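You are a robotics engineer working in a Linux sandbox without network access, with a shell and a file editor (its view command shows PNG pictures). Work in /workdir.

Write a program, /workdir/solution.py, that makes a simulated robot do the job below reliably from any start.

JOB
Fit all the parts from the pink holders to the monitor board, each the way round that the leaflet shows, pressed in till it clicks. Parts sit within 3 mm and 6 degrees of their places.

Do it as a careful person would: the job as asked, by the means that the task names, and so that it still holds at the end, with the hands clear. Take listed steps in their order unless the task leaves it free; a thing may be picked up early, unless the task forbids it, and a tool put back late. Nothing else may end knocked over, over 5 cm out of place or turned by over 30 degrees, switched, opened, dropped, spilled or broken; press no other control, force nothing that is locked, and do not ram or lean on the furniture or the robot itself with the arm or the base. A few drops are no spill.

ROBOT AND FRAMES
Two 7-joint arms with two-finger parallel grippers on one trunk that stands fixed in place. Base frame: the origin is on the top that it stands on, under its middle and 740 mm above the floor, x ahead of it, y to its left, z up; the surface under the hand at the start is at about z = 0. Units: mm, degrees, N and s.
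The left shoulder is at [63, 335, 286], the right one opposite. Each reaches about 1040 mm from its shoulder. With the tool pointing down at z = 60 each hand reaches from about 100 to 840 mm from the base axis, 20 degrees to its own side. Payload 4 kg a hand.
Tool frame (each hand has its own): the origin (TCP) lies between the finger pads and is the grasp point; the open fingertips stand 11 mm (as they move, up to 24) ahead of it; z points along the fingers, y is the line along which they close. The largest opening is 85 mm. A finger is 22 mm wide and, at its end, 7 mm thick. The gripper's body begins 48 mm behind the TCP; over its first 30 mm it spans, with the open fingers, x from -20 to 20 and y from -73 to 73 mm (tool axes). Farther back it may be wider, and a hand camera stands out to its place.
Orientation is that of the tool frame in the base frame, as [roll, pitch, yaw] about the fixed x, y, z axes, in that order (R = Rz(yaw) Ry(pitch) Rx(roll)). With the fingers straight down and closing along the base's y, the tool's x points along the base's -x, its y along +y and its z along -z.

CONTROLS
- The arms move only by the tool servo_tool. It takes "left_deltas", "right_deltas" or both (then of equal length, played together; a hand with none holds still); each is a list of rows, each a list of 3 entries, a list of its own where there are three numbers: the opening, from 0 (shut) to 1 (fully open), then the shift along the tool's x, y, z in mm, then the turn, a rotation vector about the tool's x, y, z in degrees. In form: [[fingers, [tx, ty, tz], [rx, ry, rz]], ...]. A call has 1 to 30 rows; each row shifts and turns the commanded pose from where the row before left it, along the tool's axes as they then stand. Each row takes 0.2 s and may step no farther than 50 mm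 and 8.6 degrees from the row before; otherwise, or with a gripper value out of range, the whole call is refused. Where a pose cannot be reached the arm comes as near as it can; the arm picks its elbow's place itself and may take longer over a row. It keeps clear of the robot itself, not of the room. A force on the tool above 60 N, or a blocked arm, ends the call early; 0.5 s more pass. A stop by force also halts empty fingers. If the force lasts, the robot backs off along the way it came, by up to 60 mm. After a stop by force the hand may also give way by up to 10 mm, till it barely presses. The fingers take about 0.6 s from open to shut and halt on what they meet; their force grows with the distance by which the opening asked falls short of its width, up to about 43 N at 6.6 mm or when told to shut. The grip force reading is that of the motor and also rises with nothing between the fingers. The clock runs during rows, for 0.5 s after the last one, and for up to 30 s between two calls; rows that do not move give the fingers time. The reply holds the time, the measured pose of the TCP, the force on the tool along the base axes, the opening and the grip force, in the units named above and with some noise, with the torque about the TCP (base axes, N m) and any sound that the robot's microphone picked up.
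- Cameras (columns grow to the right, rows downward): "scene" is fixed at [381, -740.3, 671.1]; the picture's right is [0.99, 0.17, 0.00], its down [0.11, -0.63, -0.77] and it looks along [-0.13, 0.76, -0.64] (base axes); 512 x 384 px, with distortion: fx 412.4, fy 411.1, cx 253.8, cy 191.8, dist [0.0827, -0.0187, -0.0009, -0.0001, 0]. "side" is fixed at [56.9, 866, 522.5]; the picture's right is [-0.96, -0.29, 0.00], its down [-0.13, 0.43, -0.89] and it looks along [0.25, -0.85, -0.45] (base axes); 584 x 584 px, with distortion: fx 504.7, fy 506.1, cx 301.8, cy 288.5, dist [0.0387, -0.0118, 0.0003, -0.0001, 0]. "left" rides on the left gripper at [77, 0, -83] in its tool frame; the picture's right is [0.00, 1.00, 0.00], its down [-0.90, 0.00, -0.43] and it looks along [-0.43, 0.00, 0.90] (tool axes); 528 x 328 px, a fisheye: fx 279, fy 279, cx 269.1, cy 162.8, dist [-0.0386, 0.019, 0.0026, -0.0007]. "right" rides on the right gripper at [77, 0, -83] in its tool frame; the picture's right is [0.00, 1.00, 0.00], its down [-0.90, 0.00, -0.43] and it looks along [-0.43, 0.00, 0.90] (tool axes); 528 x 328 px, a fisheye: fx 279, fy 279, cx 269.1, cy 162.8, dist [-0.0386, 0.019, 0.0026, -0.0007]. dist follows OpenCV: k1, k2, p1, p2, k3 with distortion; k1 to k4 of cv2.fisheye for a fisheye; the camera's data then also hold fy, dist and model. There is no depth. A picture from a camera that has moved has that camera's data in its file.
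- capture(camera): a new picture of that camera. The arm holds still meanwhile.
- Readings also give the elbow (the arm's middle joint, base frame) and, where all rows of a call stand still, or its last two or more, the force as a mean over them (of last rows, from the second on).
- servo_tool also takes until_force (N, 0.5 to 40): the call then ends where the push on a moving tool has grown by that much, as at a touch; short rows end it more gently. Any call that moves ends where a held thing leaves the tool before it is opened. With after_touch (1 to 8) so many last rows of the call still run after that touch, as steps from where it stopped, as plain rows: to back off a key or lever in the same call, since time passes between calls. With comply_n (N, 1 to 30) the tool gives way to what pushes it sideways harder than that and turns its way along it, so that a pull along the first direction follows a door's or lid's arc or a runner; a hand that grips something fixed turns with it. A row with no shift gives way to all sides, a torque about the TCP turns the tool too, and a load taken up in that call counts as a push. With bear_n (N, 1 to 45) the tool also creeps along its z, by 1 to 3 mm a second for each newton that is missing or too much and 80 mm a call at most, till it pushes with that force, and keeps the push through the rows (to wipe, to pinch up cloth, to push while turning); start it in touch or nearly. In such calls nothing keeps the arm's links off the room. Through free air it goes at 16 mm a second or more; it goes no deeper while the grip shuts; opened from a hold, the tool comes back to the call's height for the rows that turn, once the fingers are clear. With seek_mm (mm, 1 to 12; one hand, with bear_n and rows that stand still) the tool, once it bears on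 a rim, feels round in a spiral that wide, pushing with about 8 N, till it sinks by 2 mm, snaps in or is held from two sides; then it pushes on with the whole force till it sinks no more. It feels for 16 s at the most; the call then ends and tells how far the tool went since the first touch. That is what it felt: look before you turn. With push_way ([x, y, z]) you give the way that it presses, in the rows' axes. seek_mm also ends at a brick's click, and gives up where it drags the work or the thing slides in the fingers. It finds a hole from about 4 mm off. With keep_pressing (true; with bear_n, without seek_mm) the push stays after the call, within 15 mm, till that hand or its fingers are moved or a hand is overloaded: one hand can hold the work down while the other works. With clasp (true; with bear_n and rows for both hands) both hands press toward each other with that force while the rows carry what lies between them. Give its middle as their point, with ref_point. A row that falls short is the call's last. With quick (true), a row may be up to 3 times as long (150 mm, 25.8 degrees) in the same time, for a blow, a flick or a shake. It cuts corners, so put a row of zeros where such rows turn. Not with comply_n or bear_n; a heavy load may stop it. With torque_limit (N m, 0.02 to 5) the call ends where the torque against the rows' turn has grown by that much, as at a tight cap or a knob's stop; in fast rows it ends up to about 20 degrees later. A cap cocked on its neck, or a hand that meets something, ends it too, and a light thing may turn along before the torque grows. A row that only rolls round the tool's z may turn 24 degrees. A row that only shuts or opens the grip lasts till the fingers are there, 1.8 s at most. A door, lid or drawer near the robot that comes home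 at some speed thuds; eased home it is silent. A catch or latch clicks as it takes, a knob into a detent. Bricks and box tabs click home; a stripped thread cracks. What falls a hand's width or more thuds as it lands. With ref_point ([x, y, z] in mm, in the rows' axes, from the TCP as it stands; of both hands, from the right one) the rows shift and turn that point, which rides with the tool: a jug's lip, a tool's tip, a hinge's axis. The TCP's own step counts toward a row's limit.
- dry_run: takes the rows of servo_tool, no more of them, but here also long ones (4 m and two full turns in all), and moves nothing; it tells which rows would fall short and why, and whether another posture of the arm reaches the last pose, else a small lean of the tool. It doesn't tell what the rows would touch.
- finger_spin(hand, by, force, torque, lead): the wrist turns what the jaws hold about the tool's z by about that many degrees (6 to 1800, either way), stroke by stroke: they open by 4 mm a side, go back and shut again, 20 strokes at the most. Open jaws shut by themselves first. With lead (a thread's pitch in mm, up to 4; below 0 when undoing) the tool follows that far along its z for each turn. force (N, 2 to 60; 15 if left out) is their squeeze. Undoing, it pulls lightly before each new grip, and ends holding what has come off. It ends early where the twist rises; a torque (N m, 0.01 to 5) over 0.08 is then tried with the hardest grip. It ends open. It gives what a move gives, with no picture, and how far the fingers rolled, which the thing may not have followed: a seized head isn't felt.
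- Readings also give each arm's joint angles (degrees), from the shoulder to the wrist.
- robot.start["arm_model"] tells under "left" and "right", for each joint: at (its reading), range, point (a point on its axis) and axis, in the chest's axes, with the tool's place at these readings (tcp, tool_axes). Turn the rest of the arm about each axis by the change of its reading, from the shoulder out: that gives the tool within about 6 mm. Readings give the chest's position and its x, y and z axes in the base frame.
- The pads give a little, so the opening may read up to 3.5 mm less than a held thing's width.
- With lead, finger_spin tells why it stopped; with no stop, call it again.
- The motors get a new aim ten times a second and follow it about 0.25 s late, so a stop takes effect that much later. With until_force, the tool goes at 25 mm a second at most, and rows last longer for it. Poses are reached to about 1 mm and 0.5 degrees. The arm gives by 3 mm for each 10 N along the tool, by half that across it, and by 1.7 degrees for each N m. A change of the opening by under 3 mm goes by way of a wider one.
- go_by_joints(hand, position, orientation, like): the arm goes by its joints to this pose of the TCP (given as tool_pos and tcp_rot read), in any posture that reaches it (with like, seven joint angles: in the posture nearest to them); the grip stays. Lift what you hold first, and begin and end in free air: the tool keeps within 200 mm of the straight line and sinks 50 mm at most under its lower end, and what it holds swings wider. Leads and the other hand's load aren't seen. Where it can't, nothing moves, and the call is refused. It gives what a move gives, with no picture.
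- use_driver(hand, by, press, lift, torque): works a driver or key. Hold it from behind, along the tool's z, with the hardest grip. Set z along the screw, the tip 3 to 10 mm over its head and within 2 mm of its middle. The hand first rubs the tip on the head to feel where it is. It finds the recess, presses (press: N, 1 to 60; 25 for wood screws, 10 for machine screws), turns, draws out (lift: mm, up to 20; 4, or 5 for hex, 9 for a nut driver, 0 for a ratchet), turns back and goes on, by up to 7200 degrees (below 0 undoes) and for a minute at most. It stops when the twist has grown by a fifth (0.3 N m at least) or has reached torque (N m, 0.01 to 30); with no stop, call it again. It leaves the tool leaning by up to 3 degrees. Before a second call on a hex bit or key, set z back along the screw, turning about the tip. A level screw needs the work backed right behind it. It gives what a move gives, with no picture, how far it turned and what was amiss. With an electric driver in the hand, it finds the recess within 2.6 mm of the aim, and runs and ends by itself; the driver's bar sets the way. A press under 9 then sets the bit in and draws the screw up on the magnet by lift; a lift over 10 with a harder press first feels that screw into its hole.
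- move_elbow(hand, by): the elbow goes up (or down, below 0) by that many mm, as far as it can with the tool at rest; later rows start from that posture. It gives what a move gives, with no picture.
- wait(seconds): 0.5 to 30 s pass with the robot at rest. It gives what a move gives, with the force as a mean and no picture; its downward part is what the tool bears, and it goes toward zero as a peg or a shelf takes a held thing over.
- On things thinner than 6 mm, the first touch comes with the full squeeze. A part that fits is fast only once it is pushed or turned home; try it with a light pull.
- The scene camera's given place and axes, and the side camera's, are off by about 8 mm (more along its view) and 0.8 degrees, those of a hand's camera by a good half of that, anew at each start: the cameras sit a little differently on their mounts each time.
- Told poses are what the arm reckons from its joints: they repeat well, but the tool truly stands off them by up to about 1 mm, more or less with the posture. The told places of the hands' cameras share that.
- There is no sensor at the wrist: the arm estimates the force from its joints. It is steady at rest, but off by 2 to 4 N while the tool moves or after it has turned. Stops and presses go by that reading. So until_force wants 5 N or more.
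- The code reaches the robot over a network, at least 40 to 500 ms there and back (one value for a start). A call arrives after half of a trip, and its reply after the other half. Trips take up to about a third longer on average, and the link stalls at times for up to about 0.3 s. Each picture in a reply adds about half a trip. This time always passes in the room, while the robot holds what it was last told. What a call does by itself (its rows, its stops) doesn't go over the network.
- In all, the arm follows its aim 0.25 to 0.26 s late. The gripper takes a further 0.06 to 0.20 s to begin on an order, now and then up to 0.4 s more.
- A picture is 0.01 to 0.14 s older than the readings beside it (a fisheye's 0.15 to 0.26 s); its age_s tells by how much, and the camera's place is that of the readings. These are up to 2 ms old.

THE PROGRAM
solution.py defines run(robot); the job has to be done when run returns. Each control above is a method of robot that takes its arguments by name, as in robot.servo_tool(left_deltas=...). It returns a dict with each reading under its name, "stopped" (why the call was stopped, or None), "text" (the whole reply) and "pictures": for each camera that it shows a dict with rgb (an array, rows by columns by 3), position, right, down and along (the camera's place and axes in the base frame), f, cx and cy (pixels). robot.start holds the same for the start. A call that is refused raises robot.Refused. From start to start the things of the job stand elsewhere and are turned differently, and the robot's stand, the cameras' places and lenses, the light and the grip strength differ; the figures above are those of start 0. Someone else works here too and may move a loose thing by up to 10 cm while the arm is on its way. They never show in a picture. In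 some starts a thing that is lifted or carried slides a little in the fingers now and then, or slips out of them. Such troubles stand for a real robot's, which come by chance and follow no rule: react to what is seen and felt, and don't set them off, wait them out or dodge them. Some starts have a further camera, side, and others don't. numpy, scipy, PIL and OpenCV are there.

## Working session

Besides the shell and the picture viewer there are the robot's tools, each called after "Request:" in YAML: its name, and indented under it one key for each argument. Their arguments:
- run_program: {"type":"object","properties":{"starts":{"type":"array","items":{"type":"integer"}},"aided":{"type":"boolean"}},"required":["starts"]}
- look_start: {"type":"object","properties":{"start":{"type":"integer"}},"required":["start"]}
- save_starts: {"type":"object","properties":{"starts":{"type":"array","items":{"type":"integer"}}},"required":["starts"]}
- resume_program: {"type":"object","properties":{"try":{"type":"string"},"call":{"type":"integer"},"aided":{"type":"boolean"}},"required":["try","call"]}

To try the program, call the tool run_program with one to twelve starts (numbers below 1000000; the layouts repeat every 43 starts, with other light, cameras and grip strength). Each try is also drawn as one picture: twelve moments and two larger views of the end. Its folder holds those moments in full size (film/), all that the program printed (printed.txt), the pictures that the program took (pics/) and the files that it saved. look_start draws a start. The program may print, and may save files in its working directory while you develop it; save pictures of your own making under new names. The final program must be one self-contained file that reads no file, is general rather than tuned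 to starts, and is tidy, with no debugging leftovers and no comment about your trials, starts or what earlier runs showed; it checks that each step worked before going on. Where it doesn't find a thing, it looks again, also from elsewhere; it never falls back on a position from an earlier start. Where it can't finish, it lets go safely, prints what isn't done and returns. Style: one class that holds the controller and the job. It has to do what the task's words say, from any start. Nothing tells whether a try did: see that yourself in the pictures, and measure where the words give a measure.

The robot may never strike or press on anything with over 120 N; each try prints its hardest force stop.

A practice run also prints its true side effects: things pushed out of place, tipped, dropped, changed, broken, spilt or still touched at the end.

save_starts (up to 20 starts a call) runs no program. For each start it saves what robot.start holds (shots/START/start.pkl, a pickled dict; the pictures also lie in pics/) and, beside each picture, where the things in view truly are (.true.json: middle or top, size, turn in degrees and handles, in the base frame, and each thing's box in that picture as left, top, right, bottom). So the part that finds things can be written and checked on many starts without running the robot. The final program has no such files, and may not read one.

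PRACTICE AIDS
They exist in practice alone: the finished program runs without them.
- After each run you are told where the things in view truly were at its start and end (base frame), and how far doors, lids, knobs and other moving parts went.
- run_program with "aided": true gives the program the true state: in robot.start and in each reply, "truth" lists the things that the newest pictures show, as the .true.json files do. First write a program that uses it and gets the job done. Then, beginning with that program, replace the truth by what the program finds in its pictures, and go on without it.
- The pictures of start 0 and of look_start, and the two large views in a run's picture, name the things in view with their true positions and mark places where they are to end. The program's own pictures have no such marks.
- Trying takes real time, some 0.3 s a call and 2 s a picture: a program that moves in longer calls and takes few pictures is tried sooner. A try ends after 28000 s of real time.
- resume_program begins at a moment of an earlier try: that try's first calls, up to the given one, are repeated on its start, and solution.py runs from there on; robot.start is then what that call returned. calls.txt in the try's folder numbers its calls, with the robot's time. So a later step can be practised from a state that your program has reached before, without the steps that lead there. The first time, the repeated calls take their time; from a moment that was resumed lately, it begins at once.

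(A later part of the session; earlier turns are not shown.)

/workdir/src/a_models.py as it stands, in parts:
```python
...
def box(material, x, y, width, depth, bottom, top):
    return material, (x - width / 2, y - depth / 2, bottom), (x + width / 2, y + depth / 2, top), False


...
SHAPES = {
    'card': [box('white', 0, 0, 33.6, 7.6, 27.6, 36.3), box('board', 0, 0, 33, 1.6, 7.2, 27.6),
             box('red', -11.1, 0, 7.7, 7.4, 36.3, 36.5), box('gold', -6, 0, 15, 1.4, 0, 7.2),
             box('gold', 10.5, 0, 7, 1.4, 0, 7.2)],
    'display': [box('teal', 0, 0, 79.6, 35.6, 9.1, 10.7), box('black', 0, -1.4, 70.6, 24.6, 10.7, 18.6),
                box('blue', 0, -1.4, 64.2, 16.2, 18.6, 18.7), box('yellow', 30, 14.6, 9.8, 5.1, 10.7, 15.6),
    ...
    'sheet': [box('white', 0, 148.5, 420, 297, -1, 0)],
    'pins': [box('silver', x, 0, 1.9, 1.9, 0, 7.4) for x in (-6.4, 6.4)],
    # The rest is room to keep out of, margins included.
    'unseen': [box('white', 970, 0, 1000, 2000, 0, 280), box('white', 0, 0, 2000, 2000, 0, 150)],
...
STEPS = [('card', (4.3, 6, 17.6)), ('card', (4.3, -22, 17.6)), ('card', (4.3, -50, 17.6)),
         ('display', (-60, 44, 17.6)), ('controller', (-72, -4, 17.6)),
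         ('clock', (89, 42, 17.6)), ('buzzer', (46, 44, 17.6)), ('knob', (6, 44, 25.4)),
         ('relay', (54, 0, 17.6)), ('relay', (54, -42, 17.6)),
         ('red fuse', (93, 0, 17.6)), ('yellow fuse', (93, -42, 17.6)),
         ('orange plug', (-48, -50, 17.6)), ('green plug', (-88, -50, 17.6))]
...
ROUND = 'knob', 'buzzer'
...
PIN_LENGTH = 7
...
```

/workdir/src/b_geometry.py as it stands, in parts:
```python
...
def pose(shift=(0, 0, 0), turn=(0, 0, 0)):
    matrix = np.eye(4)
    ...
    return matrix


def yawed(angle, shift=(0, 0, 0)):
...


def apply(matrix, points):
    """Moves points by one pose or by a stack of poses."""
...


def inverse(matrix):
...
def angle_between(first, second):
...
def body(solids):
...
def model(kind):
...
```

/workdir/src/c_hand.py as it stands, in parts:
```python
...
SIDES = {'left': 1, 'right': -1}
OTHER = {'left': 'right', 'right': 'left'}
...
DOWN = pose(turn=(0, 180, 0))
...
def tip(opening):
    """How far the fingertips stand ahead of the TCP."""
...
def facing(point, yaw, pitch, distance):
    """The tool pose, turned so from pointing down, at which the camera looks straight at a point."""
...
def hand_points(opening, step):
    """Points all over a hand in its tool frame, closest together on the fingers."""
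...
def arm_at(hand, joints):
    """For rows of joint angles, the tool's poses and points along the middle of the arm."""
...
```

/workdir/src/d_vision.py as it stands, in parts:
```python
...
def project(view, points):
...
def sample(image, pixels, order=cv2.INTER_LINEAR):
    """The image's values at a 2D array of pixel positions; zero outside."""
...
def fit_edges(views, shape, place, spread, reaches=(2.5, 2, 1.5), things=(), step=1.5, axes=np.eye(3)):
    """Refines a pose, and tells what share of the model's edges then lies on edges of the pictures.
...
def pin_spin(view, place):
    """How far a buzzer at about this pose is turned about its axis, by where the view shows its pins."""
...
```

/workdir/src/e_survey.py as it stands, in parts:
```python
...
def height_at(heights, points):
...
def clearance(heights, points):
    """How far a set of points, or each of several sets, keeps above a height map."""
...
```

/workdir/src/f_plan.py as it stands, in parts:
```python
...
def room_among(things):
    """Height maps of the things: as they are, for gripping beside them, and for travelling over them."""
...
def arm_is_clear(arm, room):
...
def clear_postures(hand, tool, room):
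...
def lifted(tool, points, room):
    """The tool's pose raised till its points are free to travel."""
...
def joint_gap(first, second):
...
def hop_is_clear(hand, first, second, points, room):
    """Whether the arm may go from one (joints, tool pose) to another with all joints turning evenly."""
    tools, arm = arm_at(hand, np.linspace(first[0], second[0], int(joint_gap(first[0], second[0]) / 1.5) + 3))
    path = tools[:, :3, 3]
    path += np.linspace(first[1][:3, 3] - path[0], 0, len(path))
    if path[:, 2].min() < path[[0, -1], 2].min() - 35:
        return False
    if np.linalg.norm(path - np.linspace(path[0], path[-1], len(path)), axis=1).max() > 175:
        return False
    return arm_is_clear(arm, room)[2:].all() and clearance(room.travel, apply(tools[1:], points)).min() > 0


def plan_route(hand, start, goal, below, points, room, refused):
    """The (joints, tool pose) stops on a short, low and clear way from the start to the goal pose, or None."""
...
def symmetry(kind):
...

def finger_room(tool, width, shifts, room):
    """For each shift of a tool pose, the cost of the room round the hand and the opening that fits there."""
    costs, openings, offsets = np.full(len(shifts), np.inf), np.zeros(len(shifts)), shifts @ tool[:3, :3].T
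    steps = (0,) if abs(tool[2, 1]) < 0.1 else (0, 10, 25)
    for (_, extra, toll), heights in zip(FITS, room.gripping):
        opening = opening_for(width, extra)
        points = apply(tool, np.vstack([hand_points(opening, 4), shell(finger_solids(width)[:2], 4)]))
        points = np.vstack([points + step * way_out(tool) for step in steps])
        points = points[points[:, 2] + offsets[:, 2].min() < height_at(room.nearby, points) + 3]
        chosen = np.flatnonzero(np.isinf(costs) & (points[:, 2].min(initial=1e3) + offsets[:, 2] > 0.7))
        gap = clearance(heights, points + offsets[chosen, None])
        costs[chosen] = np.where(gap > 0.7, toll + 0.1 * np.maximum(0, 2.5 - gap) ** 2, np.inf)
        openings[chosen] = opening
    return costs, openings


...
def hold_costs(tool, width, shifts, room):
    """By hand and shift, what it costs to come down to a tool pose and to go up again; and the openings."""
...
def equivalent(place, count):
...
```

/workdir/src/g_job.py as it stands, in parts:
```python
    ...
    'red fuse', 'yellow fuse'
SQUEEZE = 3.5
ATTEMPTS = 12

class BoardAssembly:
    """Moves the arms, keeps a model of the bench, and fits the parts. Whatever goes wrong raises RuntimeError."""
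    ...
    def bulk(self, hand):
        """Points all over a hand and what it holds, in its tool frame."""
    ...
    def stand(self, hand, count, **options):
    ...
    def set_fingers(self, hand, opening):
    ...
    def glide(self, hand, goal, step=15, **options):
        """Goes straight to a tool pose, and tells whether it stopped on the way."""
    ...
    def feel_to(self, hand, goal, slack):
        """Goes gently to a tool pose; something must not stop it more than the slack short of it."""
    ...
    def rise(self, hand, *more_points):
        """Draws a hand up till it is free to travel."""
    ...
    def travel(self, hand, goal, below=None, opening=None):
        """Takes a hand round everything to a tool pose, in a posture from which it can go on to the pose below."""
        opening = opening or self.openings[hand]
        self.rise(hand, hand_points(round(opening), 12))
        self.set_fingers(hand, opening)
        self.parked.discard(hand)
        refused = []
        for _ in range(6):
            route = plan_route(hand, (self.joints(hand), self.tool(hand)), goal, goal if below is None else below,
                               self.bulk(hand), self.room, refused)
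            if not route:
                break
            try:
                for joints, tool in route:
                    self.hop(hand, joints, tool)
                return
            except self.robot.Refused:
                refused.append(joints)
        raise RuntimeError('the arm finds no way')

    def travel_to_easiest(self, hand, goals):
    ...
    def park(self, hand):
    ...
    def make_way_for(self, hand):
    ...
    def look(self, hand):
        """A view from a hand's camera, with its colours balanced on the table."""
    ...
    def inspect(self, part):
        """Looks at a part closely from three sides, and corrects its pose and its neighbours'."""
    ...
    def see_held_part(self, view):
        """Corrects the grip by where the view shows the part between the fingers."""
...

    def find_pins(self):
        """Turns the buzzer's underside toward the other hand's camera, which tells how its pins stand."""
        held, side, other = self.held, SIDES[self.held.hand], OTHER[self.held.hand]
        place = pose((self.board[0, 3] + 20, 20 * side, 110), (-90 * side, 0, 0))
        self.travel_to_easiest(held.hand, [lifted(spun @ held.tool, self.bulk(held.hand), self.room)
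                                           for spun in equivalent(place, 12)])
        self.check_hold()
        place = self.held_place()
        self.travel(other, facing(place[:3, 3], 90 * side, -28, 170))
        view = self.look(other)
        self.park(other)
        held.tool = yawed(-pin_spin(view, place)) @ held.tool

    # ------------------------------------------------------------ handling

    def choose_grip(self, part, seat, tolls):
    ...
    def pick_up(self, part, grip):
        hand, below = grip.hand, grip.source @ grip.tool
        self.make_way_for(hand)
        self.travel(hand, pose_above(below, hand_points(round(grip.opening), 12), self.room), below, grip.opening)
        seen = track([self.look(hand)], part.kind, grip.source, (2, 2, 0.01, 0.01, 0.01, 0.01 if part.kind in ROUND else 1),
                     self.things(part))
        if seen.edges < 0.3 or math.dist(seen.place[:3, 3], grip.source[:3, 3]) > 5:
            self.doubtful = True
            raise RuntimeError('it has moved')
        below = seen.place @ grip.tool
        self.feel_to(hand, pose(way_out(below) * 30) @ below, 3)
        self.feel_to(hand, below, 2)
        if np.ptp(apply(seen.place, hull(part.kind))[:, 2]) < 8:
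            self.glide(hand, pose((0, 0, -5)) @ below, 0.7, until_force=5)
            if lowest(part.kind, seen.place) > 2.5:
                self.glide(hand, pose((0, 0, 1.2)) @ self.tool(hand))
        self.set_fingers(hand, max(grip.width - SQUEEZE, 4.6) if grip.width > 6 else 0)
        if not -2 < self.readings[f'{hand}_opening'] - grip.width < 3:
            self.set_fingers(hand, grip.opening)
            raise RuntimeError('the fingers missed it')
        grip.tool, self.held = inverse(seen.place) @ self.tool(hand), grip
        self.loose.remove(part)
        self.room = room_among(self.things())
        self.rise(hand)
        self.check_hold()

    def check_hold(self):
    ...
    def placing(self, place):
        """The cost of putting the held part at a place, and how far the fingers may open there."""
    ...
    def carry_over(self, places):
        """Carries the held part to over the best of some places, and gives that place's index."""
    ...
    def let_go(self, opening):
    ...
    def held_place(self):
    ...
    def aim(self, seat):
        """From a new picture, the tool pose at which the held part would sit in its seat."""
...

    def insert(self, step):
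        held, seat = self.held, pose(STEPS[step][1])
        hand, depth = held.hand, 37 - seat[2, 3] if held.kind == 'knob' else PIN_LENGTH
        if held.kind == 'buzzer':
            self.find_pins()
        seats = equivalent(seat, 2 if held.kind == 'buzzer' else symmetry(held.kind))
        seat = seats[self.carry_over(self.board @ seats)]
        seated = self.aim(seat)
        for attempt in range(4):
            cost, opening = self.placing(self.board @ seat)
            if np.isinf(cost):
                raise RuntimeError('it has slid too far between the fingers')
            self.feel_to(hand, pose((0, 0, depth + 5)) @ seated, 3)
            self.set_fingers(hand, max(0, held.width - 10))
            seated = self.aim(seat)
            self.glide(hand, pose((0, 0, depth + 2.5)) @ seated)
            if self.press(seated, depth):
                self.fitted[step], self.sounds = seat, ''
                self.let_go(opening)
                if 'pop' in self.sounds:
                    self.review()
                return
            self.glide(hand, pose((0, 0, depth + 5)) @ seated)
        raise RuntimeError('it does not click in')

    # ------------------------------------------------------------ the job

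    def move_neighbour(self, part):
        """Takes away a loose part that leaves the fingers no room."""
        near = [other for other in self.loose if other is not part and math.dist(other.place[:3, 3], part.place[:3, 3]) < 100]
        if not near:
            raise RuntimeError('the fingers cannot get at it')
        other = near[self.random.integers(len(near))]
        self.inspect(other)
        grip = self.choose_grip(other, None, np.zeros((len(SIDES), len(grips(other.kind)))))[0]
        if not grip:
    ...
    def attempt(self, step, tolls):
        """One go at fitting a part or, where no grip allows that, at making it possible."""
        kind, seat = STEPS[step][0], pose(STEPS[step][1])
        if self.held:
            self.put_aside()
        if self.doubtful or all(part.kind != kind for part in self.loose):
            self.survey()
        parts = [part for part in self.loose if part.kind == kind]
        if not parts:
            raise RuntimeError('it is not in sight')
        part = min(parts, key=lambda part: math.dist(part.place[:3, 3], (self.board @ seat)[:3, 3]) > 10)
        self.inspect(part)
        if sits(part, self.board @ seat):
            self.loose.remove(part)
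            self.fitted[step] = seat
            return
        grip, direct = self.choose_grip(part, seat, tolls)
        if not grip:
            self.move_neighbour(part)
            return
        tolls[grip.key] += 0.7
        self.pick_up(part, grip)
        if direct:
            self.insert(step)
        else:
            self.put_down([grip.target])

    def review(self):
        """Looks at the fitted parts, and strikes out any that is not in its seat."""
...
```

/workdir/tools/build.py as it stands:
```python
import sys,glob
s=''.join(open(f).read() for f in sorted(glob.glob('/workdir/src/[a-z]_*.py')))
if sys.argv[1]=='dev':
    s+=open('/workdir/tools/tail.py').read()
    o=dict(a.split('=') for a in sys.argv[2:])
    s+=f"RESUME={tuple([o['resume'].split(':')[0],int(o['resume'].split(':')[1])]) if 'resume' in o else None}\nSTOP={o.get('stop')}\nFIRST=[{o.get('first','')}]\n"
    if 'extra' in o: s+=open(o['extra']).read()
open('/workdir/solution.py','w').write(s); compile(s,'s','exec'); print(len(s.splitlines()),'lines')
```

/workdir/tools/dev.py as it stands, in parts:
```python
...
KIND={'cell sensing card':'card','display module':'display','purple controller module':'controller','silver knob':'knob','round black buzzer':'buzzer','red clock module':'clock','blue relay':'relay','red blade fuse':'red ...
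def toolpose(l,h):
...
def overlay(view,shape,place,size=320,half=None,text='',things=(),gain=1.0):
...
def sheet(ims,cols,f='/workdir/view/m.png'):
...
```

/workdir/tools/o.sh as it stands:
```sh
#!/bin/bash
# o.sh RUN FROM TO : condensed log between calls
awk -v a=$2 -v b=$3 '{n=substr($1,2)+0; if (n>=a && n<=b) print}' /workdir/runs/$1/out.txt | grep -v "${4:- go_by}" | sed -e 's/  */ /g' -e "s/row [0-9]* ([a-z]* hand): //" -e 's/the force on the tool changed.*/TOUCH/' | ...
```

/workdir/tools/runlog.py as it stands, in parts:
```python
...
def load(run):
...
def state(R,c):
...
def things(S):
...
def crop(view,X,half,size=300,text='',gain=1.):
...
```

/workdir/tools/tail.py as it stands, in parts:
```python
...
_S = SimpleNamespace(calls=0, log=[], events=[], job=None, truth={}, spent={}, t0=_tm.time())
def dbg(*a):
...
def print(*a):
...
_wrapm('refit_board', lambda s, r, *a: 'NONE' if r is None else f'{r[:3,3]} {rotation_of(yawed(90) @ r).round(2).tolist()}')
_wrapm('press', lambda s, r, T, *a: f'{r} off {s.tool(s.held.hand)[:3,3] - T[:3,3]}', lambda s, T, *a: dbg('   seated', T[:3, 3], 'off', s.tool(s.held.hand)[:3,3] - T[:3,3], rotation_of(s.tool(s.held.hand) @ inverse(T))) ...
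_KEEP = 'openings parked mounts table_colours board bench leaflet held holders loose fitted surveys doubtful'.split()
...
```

View /workdir/view/m.png

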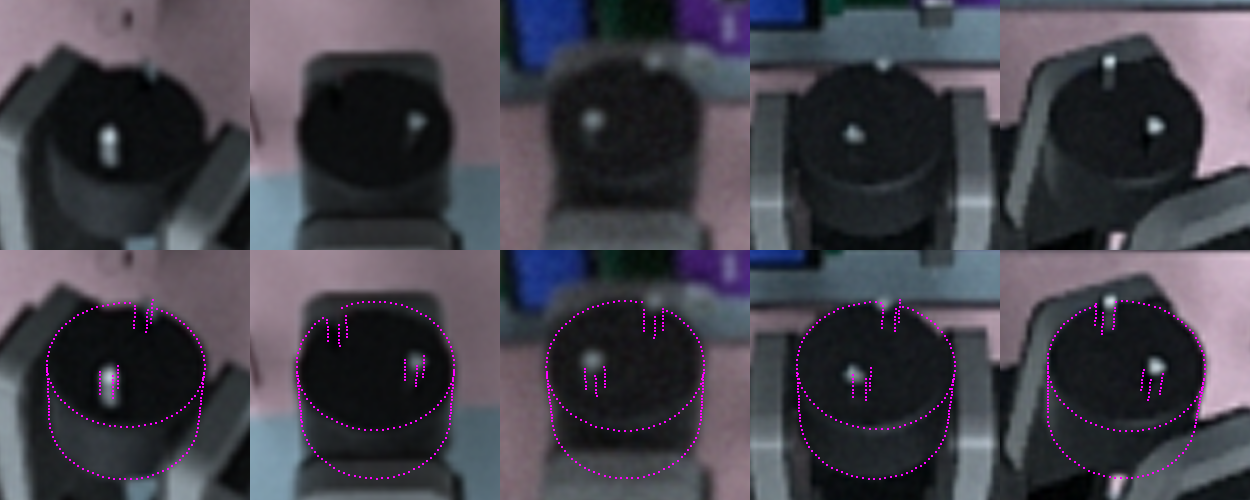

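```bash
cd /workdir && cat > tools/pr.sh <<'E'
#!/bin/bash
# pr.sh RUN FROM TO: insertion details only
/workdir/tools/o.sh $1 $2 $3 | grep -E "pin_spin|track|refit|seated|bear|press|: 6\}|!!|====" | sed -e "s/, 'push_way': \[[^]]*\]//" -e 's/servo //' -e 's/ t [0-9.]* / /' -e 's/ [0-9.]*s$//' | cut -c1-170
E
chmod +x tools/pr.sh; tools/pr.sh 020_start0 501 508; tools/pr.sh 020_start0 534 541; tools/pr.sh 020_start11 515 523;  tools/pr.sh 020_start11 726 733;  tools/pr.sh 020_start11 90 95
```

```text
[502] track relay q 0.88 e 0.67 [356. 1.3 47.5] yaw -90.1 tilt 2 | err [ 1. -0.7 -0.5] yaw -90.0 tilt 0 moved [0.4 0.2 0.4] [-0.3 -1.7 -0.3]
[502] refit_board [355.6 55.6 1.1] [-0.04, -0.27, 0.14]
[503] seated [355.9 2.5 54.5] off [ 0.3 -0.6 9.7] [0.2 0.1 0.1]
[504] r {'until_force': 6} [356.1, 2.3, 59.9] F [-0.2, -2.5, -2.0] op 15.6 42.8 TOUCH
[505] r {'bear_n': 9} [356.7, 3.1, 59.5] F [-2.1, -4.0, 8.1] op 15.6 42.5 [-2.71, -5.03, 8.63] 
[506] r {'bear_n': 11, 'seek_mm': 3} [355.6, 0.2, 54.5] F [-0.5, -3.2, 5.3] op 15.6 43.0 [-0.43, -3.02, 6.4] [-1.2, -2.9, -5.4] 
[507] r {'bear_n': 14} [355.3, 0.1, 52.3] F [-2.8, -3.8, 13.3] op 15.6 43.1 [-2.65, -3.83, 12.1] HEARD snap 
[507] press True off [-0.6 -2.4 -2.2]
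[537] track relay q 1.00 e 0.73 [312.5 0.9 47.2] yaw -89.6 tilt 1 | err [-0.5 -1.1 0.2] yaw -90.0 tilt 0 moved [-0.6 -0.3 0.9] [ 0.1 -0.7 0.1]
[537] refit_board [353.8 54. -0.4] [-0.46, -0.02, 0.27]
[538] seated [312.4 -0.3 50.9] off [ 0.5 -0.9 9.2] [0.1 0.1 0.2]
[539] l {'until_force': 6} [312.6, -0.8, 56.8] F [-0.2, 0.4, -0.6] op 15.6 42.8 TOUCH
[540] l {'bear_n': 9} [312.7, -0.7, 55.9] F [-1.3, 1.7, 9.0] op 15.6 42.9 [-1.13, 1.95, 8.2] 
[541] l {'bear_n': 11, 'seek_mm': 3} [311.0, -0.1, 52.0] F [-2.9, -0.6, 0.4] op 15.6 43.1 [-2.11, 0.45, 7.79] [-1.6, 0.8, -3.8] HEARD snap it sank and bea
[541] press True off [-1.4 0.2 1.1]
[515] track relay q 1.03 e 0.71 [308.1 -45.1 82.9] yaw -88.7 tilt 2 | err [-0.9 0.9 -0.1] yaw -89.0 tilt 0 moved [-0.1 -0.5 -0.3] [-1.8 0.4 0. ]
[515] refit_board [307.9 8.9 0.1] [0.27, -0.01, 1.12]
[519] track relay q 0.84 e 0.71 [309. -45.7 45.8] yaw -88.7 tilt 0 | err [-1. 0.3 -0.2] yaw -89.0 tilt 2 moved [ 0.1 0.3 -0. ] [0.1 0.2 0.1]
[519] refit_board [308.1 9.3 0.1] [0.66, 0.33, 0.91]
[520] seated [324.1 -45.1 50.6] off [-0.2 0.1 9.5] [ 0.1 0.1 -0.1]
[521] l {'until_force': 6} [324.0, -45.2, 57.9] F [0.7, 0.5, 0.8] op 22.9 25.9 TOUCH
[522] l {'bear_n': 9} [324.1, -45.7, 57.8] F [-0.1, 2.1, 9.4] op 22.9 25.5 [-0.09, 2.08, 8.4] 
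[523] l {'bear_n': 11, 'seek_mm': 3} [321.1, -44.6, 51.0] F [0.6, -0.8, 1.1] op 22.9 25.5 [0.76, -0.4, 7.91] [-2.7, 1.1, -7.0] HEARD snap it sank and be
[523] press True off [-3. 0.5 0.4]
[729] track green plug q 0.63 e 0.72 [255.4 95.9 39.8] yaw -88.5 tilt 0 | err [ 0.4 -0.1 -0.2] yaw -88.0 tilt 0 moved [-0.3 -0.2 0.1] [-0. 0.3 0.1]
[729] refit_board [307.4 7.7 -0.4] [-0.03, -0.11, 1.36]
[730] seated [255. 94.2 50.8] off [ 0.1 -0. 10.3] [0. 0.2 0.2]
[731] r {'until_force': 6} [255.4, 95.2, 56.7] F [0.3, -2.1, 0.9] op 12.4 25.1 TOUCH
[732] r {'bear_n': 9} [255.1, 95.2, 55.5] F [-0.3, -3.4, 9.9] op 12.4 25.6 [-0.28, -2.7, 7.92] 
[733] r {'bear_n': 11, 'seek_mm': 3} [255.1, 95.7, 51.4] F [-0.7, -0.3, -0.3] op 12.4 25.9 [-0.72, -2.22, 7.92] [-0.1, 0.5, -4.2] HEARD snap it sank and b
[733] press True off [0.1 1.5 0.6]
[91] track card q 0.55 e 0.56 [311.4 1.8 48.8] yaw -89.4 tilt 0 | err [0.4 0.8 3.8] yaw -90.0 tilt 2 moved [-0.2 -0.2 -0.1] [-0.1 0.2 0.3]
[91] refit_board [305.6 5.3 0.7] [0.05, -0.06, 0.06]
[92] seated [311.2 -1.2 66.7] off [-0.1 -0.1 9.8] [0.4 0.1 0.1]
[93] r {'until_force': 6} [310.9, -0.6, 74.2] F [-0.6, -0.3, 2.1] op 8.1 21.3 TOUCH
[94] r {'bear_n': 9} [310.9, -0.8, 73.9] F [-1.7, 1.7, 7.9] op 8.1 21.7 [-1.84, 1.43, 7.93] 
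[95] r {'bear_n': 11, 'seek_mm': 3} [311.1, 0.7, 69.6] F [1.4, -0.4, 0.5] op 8.1 21.3 [0.14, 0.18, 9.03] [0.1, 1.4, -4.2] HEARD snap it sank and bears aga
[95] press True off [-0.1 1.9 2.9]
```

```bash
cd /workdir && cat >> tools/runlog.py <<'E'
def allthings(S,without=None):
    f=S.fitted if isinstance(S.fitted,dict) else dict(enumerate(b for a,b in S.fitted))
    return things(S)+[(model(STEPS[i][0]),S.board@s) for i,s in f.items()]+[(model(p.kind),p.place) for p in S.loose if p is not without]
def readings(R,c):
    while not isinstance(R.at(c)[2],dict) or 'left_tool_pos' not in R.at(c)[2]: c-=1
    return R.at(c)[2]
E
cat > x/d.py <<'E'
from runlog import *
R=load('020_start0'); S=state(R,776); l=readings(R,776); room=room_among(allthings(S))
T=toolpose(l,'left'); j=np.array(l['left_joint angles']); pts=hand_points(85,12)
print(j,T)
W=apply(T,pts); g=W[:,2]-height_at(room.travel,W); print(g.min(),W[g.argmin()])
tools,arm=arm_at('left',j); print(arm_is_clear(arm,room),tools[0,:3,3])
W=apply(tools[0],pts); g=W[:,2]-height_at(room.travel,W); print(g.min(),W[g.argmin()])
for up in (0,30,60,100,150):
    G=pose((0,0,up))@T; js,cs=clear_postures('left',G,room); print(up,len(js),js[joint_gap(js,j).argmin()] if len(js) else None)
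goal=yawed(0,(180,600,320))@DOWN
t=time.time(); r=plan_route('left',(j,T),goal,goal,pts,room,[]); print(r and [x[0] for x in r],time.time()-t)
E
tools/py x/d.py
```

```text
[  93.3   60.8  -15.    90.2   49.6   92.1 -165.2] [[  0.4    0.5    0.77 187.5 ]
 [  0.22  -0.87   0.44 -39.8 ]
 [  0.89  -0.    -0.45  88.1 ]
 [  0.     0.     0.     1.  ]]
11.064259889233739 [216.61 -80.7   73.06]
[False] [188.08 -39.63  84.52]
7.4029385499001705 [217.15 -80.52  69.4 ]
0 30 [  87.36   62.38  -25.42   90.23   54.68   98.35 -169.73]
30 32 [  86.78   59.05  -26.46   90.77   53.96  100.52 -167.97]
60 34 [  86.17   55.83  -27.55   90.93   53.34  102.86 -166.  ]
100 22 [  80.63   54.23  -37.89   90.53   55.99  111.15 -166.77]
150 18 [ 129.38   52.77   48.82   89.06   18.54   82.61 -120.85]
None 0.11403846740722656
```

```bash
cd /workdir && cat > x/z.py <<'E'
from runlog import *
import collections
for run in ['017_start0','017_start30','020_start0','020_start11']:
    R=load(run); S=SimpleNamespace(**R.E[-1][1]); Z=collections.defaultdict(list)
    for c in range(R.off+1,R.off+len(R.L)):
        n,k,r=R.at(c)
        if n=='capture':
            for t in r['truth']:
                if t['name'] in KIND and t['centre'][2]<38 and abs(t['centre'][0]-S.board[0,3])<70 and abs(t['centre'][1]-S.board[1,3])<110:
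                    z=Z[KIND[t['name']]]; e=(t['centre'][2],t['tilt'])
                    if not z or z[-1]!=e: z.append(e)
    print(run,{k:v[:6] for k,v in Z.items() if k in('display','controller','clock')})
for k in ('display','controller','clock'): print(k,model(k).centre[2]+17.6)
print([t for t in r.get('truth',[])][:1] if isinstance(r,dict) else '')
E
tools/py x/z.py; grep -ril "display" runs/013*/printed.txt runs/013*/out.txt 2>/dev/null | head; grep -i -A12 "display" runs/013*/out.txt | cut -c1-170 | head -40
```

```text
017_start0 {'display': [(28.0, 1), (28.0, 0)], 'controller': [(27.0, 1), (27.0, 0)], 'clock': [(27.0, 3)]}
017_start30 {'display': [(28.0, 1)], 'controller': [(27.0, 1), (27.0, 0)], 'clock': [(26.0, 1)]}
020_start0 {'display': [(28.0, 0)], 'controller': [(28.0, 4), (28.0, 3), (28.0, 2), (28.0, 1)], 'clock': [(37.0, 1), (26.0, 1), (26.0, 0)]}
020_start11 {'display': [(29.0, 1), (29.0, 0)], 'controller': [(27.0, 2), (27.0, 1)], 'clock': [(26.0, 0)]}
display 26.950000000000003
controller 26.400000000000002
clock 25.700000000000003
[{'name': 'cell sensing card', 'centre': [285.0, 4.0, 36.0], 'size': [34.0, 8.0, 37.0], 'yaw': -89.0, 'tilt': 1, 'foot_top_z': [17.0, 55.0]}]
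runs/013_start30/out.txt
===== display module left {'name': 'display module', 'centre': [286.0, 397.0, 10.0], 'size': [80.0, 36.0, 19.0], 'yaw': -179.0, 'tilt': 0, 'foot_top_z': [0.0, 19.0]}
go left [286.   397.   100.67] dq 85.0 dt 5.1 err [ 0.5  -0.2   0.03] q [-16.  14.   0. 141.   0.  25.  15.] [-1.  0.  0. -0.  0.  0.  0.] None
gripped 127.0 [286.6, 397.2, 30.6] [-179.9, 0.1, 1.2] F [-0.7, -1.1, 0.1] open 35.8 8.3 None {}
go left [399.   115.   118.57] dq 129.0 dt 7.2 err [0.   0.2  0.33] q [  33.   27.    0.  111.    0.   42. -123.] [ 1. -0.  2.  0. -1. -0.  1.] None
above 140.0 [399.1, 114.7, 58.7] [179.9, -0.1, 90.2] F [-0.2, -0.5, -1.0] open 35.8 23.1 None {}
S [399.   115.    48.57]
STOP stopped in row 6 (left hand): the force on the tool changed by as much as was asked; the commanded pose now lies on the row's line, as far along as the tool got
touch 143.0 [399.1, 115.1, 55.4] [179.8, -0.1, 90.2] F [-0.1, 1.3, 0.5] open 35.8 22.1 stopped in row 6 (left hand): the force on the tool changed by as much as was asked
t: 143.0
left_tool_pos: [399.1, 115.1, 55.4]
left_tcp_rot: [179.8, -0.1, 90.2]
left_ft_force: [-0.1, 1.3, 0.5]
left_torque: [-0.27, -0.14, 0.05]
```

```bash
cd /workdir && cat > tools/ed.py <<'E'
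class Ed:
    def __init__(s,name): s.p='/workdir/'+name; s.s=open(s.p).read()
    def rep(s,a,b):
        assert s.s.count(a)==1,(a,s.s.count(a)); s.s=s.s.replace(a,b); return s
    def func(s,name,text):
        import re
        m=re.search(r'^( *)def '+name+r'\(.*?(?=^\1(?:def |# -----|@)|^(?:def |class |# -----|@|[A-Z_]+ = )|\Z)',s.s,re.S|re.M); assert m,name
        old=m.group(0); tail=old[len(old.rstrip('\n')):]
        s.s=s.s[:m.start()]+text.strip('\n')+tail+s.s[m.end():]; return s
    def save(s): open(s.p,'w').write(s.s)
E
cat > x/e.py <<'E'
from ed import Ed
e=Ed('src/f_plan.py')
e.rep("""    return arm_is_clear(arm, room)[2:].all() and clearance(room.travel, apply(tools[1:], points)).min() > 0
""","""    clear = arm_is_clear(arm, room)
    return clear[clear[:10].argmax():].all() and clearance(room.travel, apply(tools[1:], points)).min() > 0
""")
e.func('sits','''
def sits(part, seat, height=3):
    """Whether a part stands in its socket the right way round, no higher than so much above its seat."""
    askew = min(angle_between(part.place, place) for place in equivalent(seat, 90 if part.kind in ROUND else symmetry(part.kind)))
    offset = apply(part.place, model(part.kind).centre) - apply(seat, model(part.kind).centre)
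    return askew < 3 + height and np.linalg.norm(offset[:2]) < 3 and abs(offset[2]) < height
''')
e.save()
e=Ed('src/g_job.py')
e.rep("""            if not route:
                break
            try:
                for joints, tool in route:
""","""            if not route:
                if self.tool(hand)[2, 3] > 200:
                    break
                self.glide(hand, pose((0, 0, 50)) @ self.tool(hand), 10, until_force=10)
                continue
            try:
                for joints, tool in route:
""")
e.func('press','''
    def bear_down(self, hand, force, count=8, **options):
        self.stand(hand, count, bear_n=force, push_way=(-self.tool(hand)[2, :3]).tolist(), **options)

    def clicked(self):
        return self.sounds.rfind('snap') > self.sounds.rfind('pop')

    def press(self, seated, depth):
        """Feels the held part into its socket and presses ever harder till it clicks, then fully home."""
        hand, self.sounds = self.held.hand, ''
        self.glide(hand, pose((0, 0, -1.5)) @ seated, 1, until_force=6)
        for force, seeking in ((9, False), (11, True), (14, False), (18, False), (22, False)):
            *astray, sunk = seated[:3, 3] - self.tool(hand)[:3, 3] + (0, 0, depth)
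            if self.clicked() or sunk > depth + 3 or force > 11 and (sunk < 1.2 or math.hypot(*astray) > 4.5):
                break
            if not seeking:
                self.bear_down(hand, force)
            elif sunk < 2.5:
                self.bear_down(hand, force, 3, seek_mm=3)
        if self.clicked() and self.tool(hand)[2, 3] > seated[2, 3] + 0.5:
            self.bear_down(hand, 11)

    def push_home(self, part, seat):
        """Presses with the shut fingers on a part that stands in its socket."""
        top = apply(self.board @ seat, (0, 0, model(part.kind).high[:, 2].max() + tip(1)))
        tools = [self.board @ yawed(yaw) @ DOWN for yaw in range(0, 360, 90)]
        tools = [pose(top - tool[:3, 3]) @ tool for tool in tools]
        costs = np.array([hold_costs(pose((0, 0, 2)) @ tool, 0, np.zeros((1, 3)), room_among(self.things(part)))[0] for tool in tools])
        if np.isinf(costs.min()):
            return
        index, side, _ = np.unravel_index(costs.argmin(), costs.shape)
        hand, seated = list(SIDES)[side], tools[index]
        self.make_way_for(hand)
        self.travel(hand, lifted(seated, hand_points(1, 12), self.room), seated, 1)
        self.feel_to(hand, pose((0, 0, 12)) @ seated, 3)
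        self.glide(hand, pose((0, 0, -1.5)) @ seated, 1, until_force=6)
        self.sounds = ''
        for force in (10, 16, 22, 28):
            self.bear_down(hand, force)
            if self.clicked() or self.tool(hand)[2, 3] < seated[2, 3] + 1:
                break
        self.rise(hand)
''')
e.func('insert','''
    def insert(self, step):
        """Takes the held part to its seat and presses it in; one that goes in only halfway is left standing there."""
        held, seat = self.held, pose(STEPS[step][1])
        hand, depth = held.hand, 37 - seat[2, 3] if held.kind == 'knob' else PIN_LENGTH
        seats = equivalent(seat, 2 if held.kind == 'buzzer' else symmetry(held.kind))
        for _ in range(3):
            if held.kind == 'buzzer':
                self.find_pins()
            seat = seats[self.carry_over(self.board @ seats)]
            seated = self.aim(seat)
            cost, opening = self.placing(self.board @ seat)
            if np.isinf(cost):
                raise RuntimeError('it has slid too far between the fingers')
            self.feel_to(hand, pose((0, 0, depth + 5)) @ seated, 3)
            self.set_fingers(hand, max(0, held.width - 10))
            seated = self.aim(seat)
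            self.glide(hand, pose((0, 0, depth + 2.5)) @ seated)
            self.press(seated, depth)
            if self.clicked():
                self.fitted[step] = seat
                self.let_go(opening)
                if not self.clicked():
                    self.review()
                return
            self.see_held_part(self.look(hand))
            part = SimpleNamespace(kind=held.kind, place=self.held_place(), quality=1)
            if sits(part, self.board @ seat, depth - 1.5):
                self.loose.insert(0, part)
                self.let_go(opening)
                raise RuntimeError('it is in its socket but has not clicked')
            self.rise(hand)
            self.set_fingers(hand, carrying(held.width))
        raise RuntimeError('it does not go in')
''')
e.rep("self.set_fingers(hand, max(grip.width - SQUEEZE, 4.6) if grip.width > 6 else 0)","self.set_fingers(hand, carrying(grip.width))")
e.rep("SQUEEZE = 3.5\n","")
e.rep("""        if sits(part, self.board @ seat):
            self.loose.remove(part)
            self.fitted[step] = seat
            return
""","""        if sits(part, self.board @ seat, 8):
            self.push_home(part, seat)
            self.inspect(part)
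            if sits(part, self.board @ seat):
                self.loose.remove(part)
                self.fitted[step] = seat
                return
""")
e.rep("facing(place[:3, 3], 90 * side, -28, 170)","facing(place[:3, 3], 90 * side, -50, 160)")
e.save()
e=Ed('src/f_plan.py')
e.rep('''def finger_room(''','''def carrying(width):
    """The opening to ask for that holds a part without flinging it out."""
    return max(width - 3.5, 4.6) if width > 6 else 0


def finger_room(''').save()
e=Ed('tools/tail.py')
e.rep("f'{r} off {s.tool","f'{s.clicked()} off {s.tool").save()
E
tools/py x/e.py && tools/py x/d.py | tail -1
cat > x/pinx.py <<'E'

def _multi(self):
    held, side, other = self.held, SIDES[self.held.hand], OTHER[self.held.hand]
    place = pose((self.board[0, 3] + 20, 20 * side, 110), (-90 * side, 0, 0))
    self.travel_to_easiest(held.hand, [lifted(spun @ held.tool, self.bulk(held.hand), self.room) for spun in equivalent(place, 12)])
    out=[]
    place = self.held_place()
    for pitch, dist in ((-50,160),(-60,160),(-50,130)):
        try:
            self.travel(other, facing(place[:3, 3], 90 * side, pitch, dist)); out.append((self.look(other), self.held_place()))
        except Exception as e: dbg('fail', pitch, dist, e)
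    self.travel(other, facing(place[:3, 3], 90 * side, -50, 160))
    for turn in (40,40,40):
        self.glide(held.hand, self.held_place() @ yawed(turn) @ held.tool); out.append((self.look(other), self.held_place()))
    self.park(other)
    self.carry_over(self.board @ equivalent(pose(STEPS[6][1]), 2)); self.look(held.hand)
    t=[t for t in _S.truth if 'buzzer' in t['name']][0]; P=self.held_place()
    true=(t['yaw']-math.degrees(math.atan2(P[1,0],P[0,0])))%180
    _pk.dump([(v,p,true) for v,p in out],open('pins.pkl','wb'))
    raise _Stop
BoardAssembly.find_pins=_multi
BoardAssembly.run=lambda self: self.find_pins()
E
python3 - <<'E'
import pickle,sys
sys.path.insert(0,'/workdir/tools')
for r in ('020_start0','020_start11'):
    L,E=pickle.load(open(f'/workdir/runs/{r}/log.pkl','rb'))
    print([(c,bool(s['held'])) for c,s in E if 270<c<345])
E
```

```text
[array([  53.6 ,   27.13,   30.57,   96.55,   26.76,   85.72, -140.86]), array([   9.8 ,   -5.17,   70.03,  105.68,    5.01,   76.15, -121.04])] 0.10450935363769531
[(276, True), (277, True), (281, True), (289, False), (301, False), (309, True), (311, True), (315, True), (323, False), (334, False), (342, True)]
[(271, False), (282, True), (291, True), (295, True), (306, True), (316, True), (323, True), (329, True)]
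```

```bash
cd /workdir && cat > x/e.py <<'E'
from ed import Ed
e=Ed('src/g_job.py')
e.rep("""            if sits(part, self.board @ seat, depth - 1.5):
""","""            if held.kind != 'buzzer' and sits(part, self.board @ seat, depth - 1.5):
""")
e.rep("""            if sits(part, self.board @ seat):
                self.loose.remove""","""            if sits(part, self.board @ seat) and (self.clicked() or kind != 'buzzer'):
                self.loose.remove""")
e.rep("""        top = apply(self.board @ seat, (0, 0, model(part.kind).high[:, 2].max() + tip(1)))
""","""        top, self.sounds = apply(self.board @ seat, (0, 0, model(part.kind).high[:, 2].max() + tip(1))), ''
""")
e.rep("""        self.sounds = ''
        for force in (10, 16""","""        for force in (10, 16""")
e.save()
E
tools/py x/e.py; python3 tools/build.py dev resume=020_start11:282 extra=x/pinx.py
```

```text
1914 lines
```

Request:
resume_program:
  try: "020_start11"
  call: 282
  aided: true

```text
start 11: the program ran to its end; ended at 648 s after 28 calls; force stops 0; side effects: monitor buzzer is still touched; picture: runs/021_start11/film.png
truly, at the start (base frame, mm): cell sensing card middle [275.0, 277.0, 26.0], turned -90.0 degrees; cell sensing card middle [395.0, -267.0, 26.0], turned 90.0 degrees; cell sensing card middle [333.0, -267.0, 26.0], turned -90.0 degrees; purple controller module middle [18.0, 173.0, 9.0], turned 20.0 degrees; display module middle [332.0, 367.0, 10.0], turned -156.0 degrees; red clock module middle [525.0, -315.0, 8.0], turned 151.0 degrees; round black buzzer middle [377.0, 305.0, 16.0], turned 145.0 degrees; silver knob middle [159.0, 116.0, 9.0], turned 37.0 degrees; blue relay middle [481.0, 310.0, 17.0], turned 58.0 degrees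; blue relay middle [333.0, -135.0, 10.0], turned -159.0 degrees; red blade fuse middle [189.0, 336.0, 2.0], turned -22.0 degrees; yellow blade fuse middle [121.0, -223.0, 2.0], turned 170.0 degrees; green terminal plug middle [149.0, -4.0, 12.0], turned -98.0 degrees; orange terminal plug middle [186.0, 31.0, 12.0], turned -60.0 degrees; monitor board leaflet middle [565.0, 24.0, 133.0], turned -90.0 degrees; monitor main board middle [305.0, 5.0, 19.0], turned -90.0 degrees
truly, at the end (base frame, mm): cell sensing card middle [283.0, 1.0, 36.0], turned -90.0 degrees; cell sensing card middle [311.0, 1.0, 36.0], turned -90.0 degrees; cell sensing card middle [255.0, 1.0, 36.0], turned -90.0 degrees; purple controller module middle [301.0, 77.0, 27.0], turned -90.0 degrees; display module middle [349.0, 65.0, 29.0], turned -90.0 degrees; red clock module middle [347.0, -85.0, 26.0], turned -90.0 degrees; round black buzzer middle [349.0, -41.0, 78.0], turned 109.0 degrees; silver knob middle [159.0, 116.0, 9.0], turned 37.0 degrees; blue relay middle [481.0, 310.0, 17.0], turned 58.0 degrees; blue relay middle [333.0, -135.0, 10.0], turned -159.0 degrees; red blade fuse middle [189.0, 336.0, 2.0], turned -22.0 degrees; yellow blade fuse middle [121.0, -223.0, 2.0], turned 170.0 degrees; green terminal plug middle [149.0, -4.0, 12.0], turned -98.0 degrees; orange terminal plug middle [186.0, 31.0, 12.0], turned -60.0 degrees; monitor main board middle [305.0, 5.0, 19.0], turned -90.0 degrees; pink parts holder middle [305.0, -227.0, 8.0], turned -90.0 degrees
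```

```bash
cd /workdir && tools/o.sh 021_start11 280 320 XXX | cut -c1-150 | grep -v servo; cat > x/pins2.py <<'E'
from runlog import *
out=pickle.load(open('runs/021_start11/pins.pkl','rb'))
ims=[];ims2=[]
for v,place,true in out:
    p=fit_edges([v], body(SHAPES['buzzer'][:1]), place, (2, 2, 2, 2, 2, 2), (6, 4, 2.5, 1.5))[0]
    ims.append(crop(v,apply(p,(0,0,8)),18,210)); ims2.append(overlay(v,model('buzzer'),p@yawed(true),210,18))
    print(true,pin_spin(v,place),apply(inverse(place),p[:3,3]))
sheet(ims+ims2,len(ims))
E
tools/py x/pins2.py
```

```text
[283] go_by l t 598.3 [301.2, 264.3, 117.7] F [0.5, -1.1, -2.0] op 22.9 9.2 [ 15 23 19 125 -22 53 -134]
[284] go_by l t 602.9 [325.0, 56.2, 113.4] F [1.3, -3.0, -1.2] op 22.9 8.8 [ -8 75 0 132 -83 86 -153]
[285] go_by r t 608.7 [325.2, -22.4, 160.2] F [0.6, 1.0, -4.5] op 85.2 0.0 [ 15 27 0 138 -91 48 -20]
[288] go_by r t 611.7 [325.6, -29.0, 152.3] F [-1.2, 2.6, -3.6] op 85.2 0.1 [ 7 37 0 140 -95 60 -3]
[291] go_by r t 614.7 [325.2, 7.1, 152.3] F [0.1, 0.9, -6.3] op 85.2 0.1 [ 20 29 0 136 -97 46 -20]
[294] go_by r t 617.1 [325.3, -22.3, 160.4] F [0.7, 2.5, -4.6] op 85.2 0.1 [ 15 27 0 138 -91 48 -21]
[304] go_by r t 636.6 [179.7, -600.0, 320.3] F [0.8, 1.4, -3.9] op 85.2 0.0 [-51 -2 15 106 0 76 -69]
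[306] go_by l t 643.5 [243.1, 71.7, 115.5] F [0.3, -0.1, -1.3] op 22.9 8.9 [ 55 38 26 106 -30 74 -143]
[307] go_by l t 645.5 [349.5, -41.8, 118.2] F [0.5, 0.7, -2.0] op 22.9 8.8 [ 68 35 25 98 -19 51 -125]
[308] go_by l t 646.4 [349.2, -41.9, 103.0] F [0.2, -0.9, -2.0] op 22.9 8.9 [ 68 37 24 99 -20 49 -125]
18.930629516507423 22 [ 0.63 -0.84  0.47]
18.930629516507423 0 [ 0.62 -0.9   0.4 ]
18.930629516507423 0 [-0.4  -0.42 -0.75]
18.930629516507423 20 [ 0.65 -0.94 -0.36]
18.930629516507423 20 [ 0.83 -1.16  0.3 ]
18.930629516507423 20 [ 0.87 -1.03 -0.23]
```

View /workdir/view/m.png

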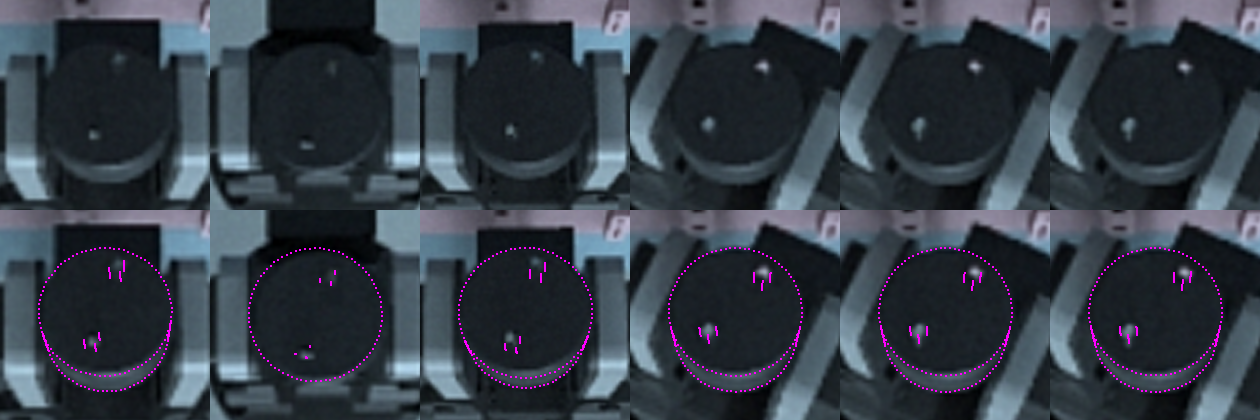

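```bash
cd /workdir && cat > x/e.py <<'E'
from ed import Ed
e=Ed('src/d_vision.py')
e.func('pin_spin','''
def pin_spin(views, place):
    """How far a buzzer at about this pose is turned about its axis, by the bright tips of its pins."""
    angles, steps = np.radians(np.arange(180)), np.arange(-56, 57) / 4
    pins = 6.4 * np.c_[np.cos(angles), np.sin(angles)]
    shifts = np.array(list(itertools.product(np.arange(-6, 7) / 4, repeat=2)))[:, None]
    plane, support = np.dstack([*np.meshgrid(steps, steps), np.full((len(steps),) * 2, 0.5)]), 0
    for view in views:
        seen = fit_edges([view], body(SHAPES['buzzer'][:1]), place, (2, 2, 2, 2, 2, 2), (6, 4, 2.5, 1.5))[0]
        grey = sample(view.smooth.mean(2), project(view, apply(seen, plane)), cv2.INTER_CUBIC)
        spots = cv2.GaussianBlur(ndimage.white_tophat(grey, 13), (0, 0), 1.5)
        first, second = (np.sqrt(np.abs(sample(spots, 4 * (shifts + side * pins - steps[0])))) for side in (1, -1))
        support = support + (first + second - 0.05 * (shifts ** 2).sum(2)).max(0)
    return float(ndimage.gaussian_filter1d(support, 2, mode='wrap').argmax())
''').save()
e=Ed('src/a_models.py')
e.rep("""    'pins': [box('silver', x, 0, 1.9, 1.9, 0, 7.4) for x in (-6.4, 6.4)],
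""","").save()
e=Ed('src/g_job.py')
e.func('find_pins','''
    def find_pins(self):
        """Turns the buzzer's underside toward the other hand's camera, which tells how its pins stand."""
        held, side, other = self.held, SIDES[self.held.hand], OTHER[self.held.hand]
        place = pose((self.board[0, 3] + 20, 20 * side, 110), (-90 * side, 0, 0))
        self.travel_to_easiest(held.hand, [lifted(spun @ held.tool, self.bulk(held.hand), self.room)
                                           for spun in equivalent(place, 12)])
        self.check_hold()
        views = []
        for aside in (-8, 8):
            self.travel(other, facing(self.held_place()[:3, 3], 90 * side + aside, -52, 155))
            views.append(self.look(other))
        self.park(other)
        held.tool = yawed(-pin_spin(views, self.held_place())) @ held.tool
''').save()
E
tools/py x/e.py; cat > x/pins3.py <<'E'
from runlog import *
for v,place,true in pickle.load(open('runs/021_start11/pins.pkl','rb'))+pickle.load(open('x/pins.pkl','rb')):
    print(round(true),pin_spin([v],place))
E
tools/py x/pins3.py
```

```text
19 18.0
19 19.0
19 19.0
19 18.0
19 18.0
19 18.0
172 177.0
33 30.0
129 129.0
19 19.0
90 91.0
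```

```bash
cd /workdir && python3 tools/build.py dev && cat > tools/ov.sh <<'E'
#!/bin/bash
# ov.sh RUN : overview, one line per attempt
grep -E "=====|!!|press |choose|^\[[0-9]*\] real|pin_spin" /workdir/runs/$1/out.txt | sed -e 's/  */ /g' -e 's/choose_grip direct //' -e 's/ tip \[.*//' -e 's/ real \([0-9]*\) s$/ \1s/' -e 's/ [0-9]*\.[0-9]s$//' -e 's/ open [0-9.]*//' | awk '/=====/{printf "\n%s", $0; next} {sub(/^\[[0-9]*\]/,""); printf " |%s", $0} END{print ""}' | sed -e 's/===== //' -e 's/True/T/g' -e 's/False/F/g' | cut -c1-${2:-230}
E
chmod +x tools/ov.sh
```

```text
1896 lines
```

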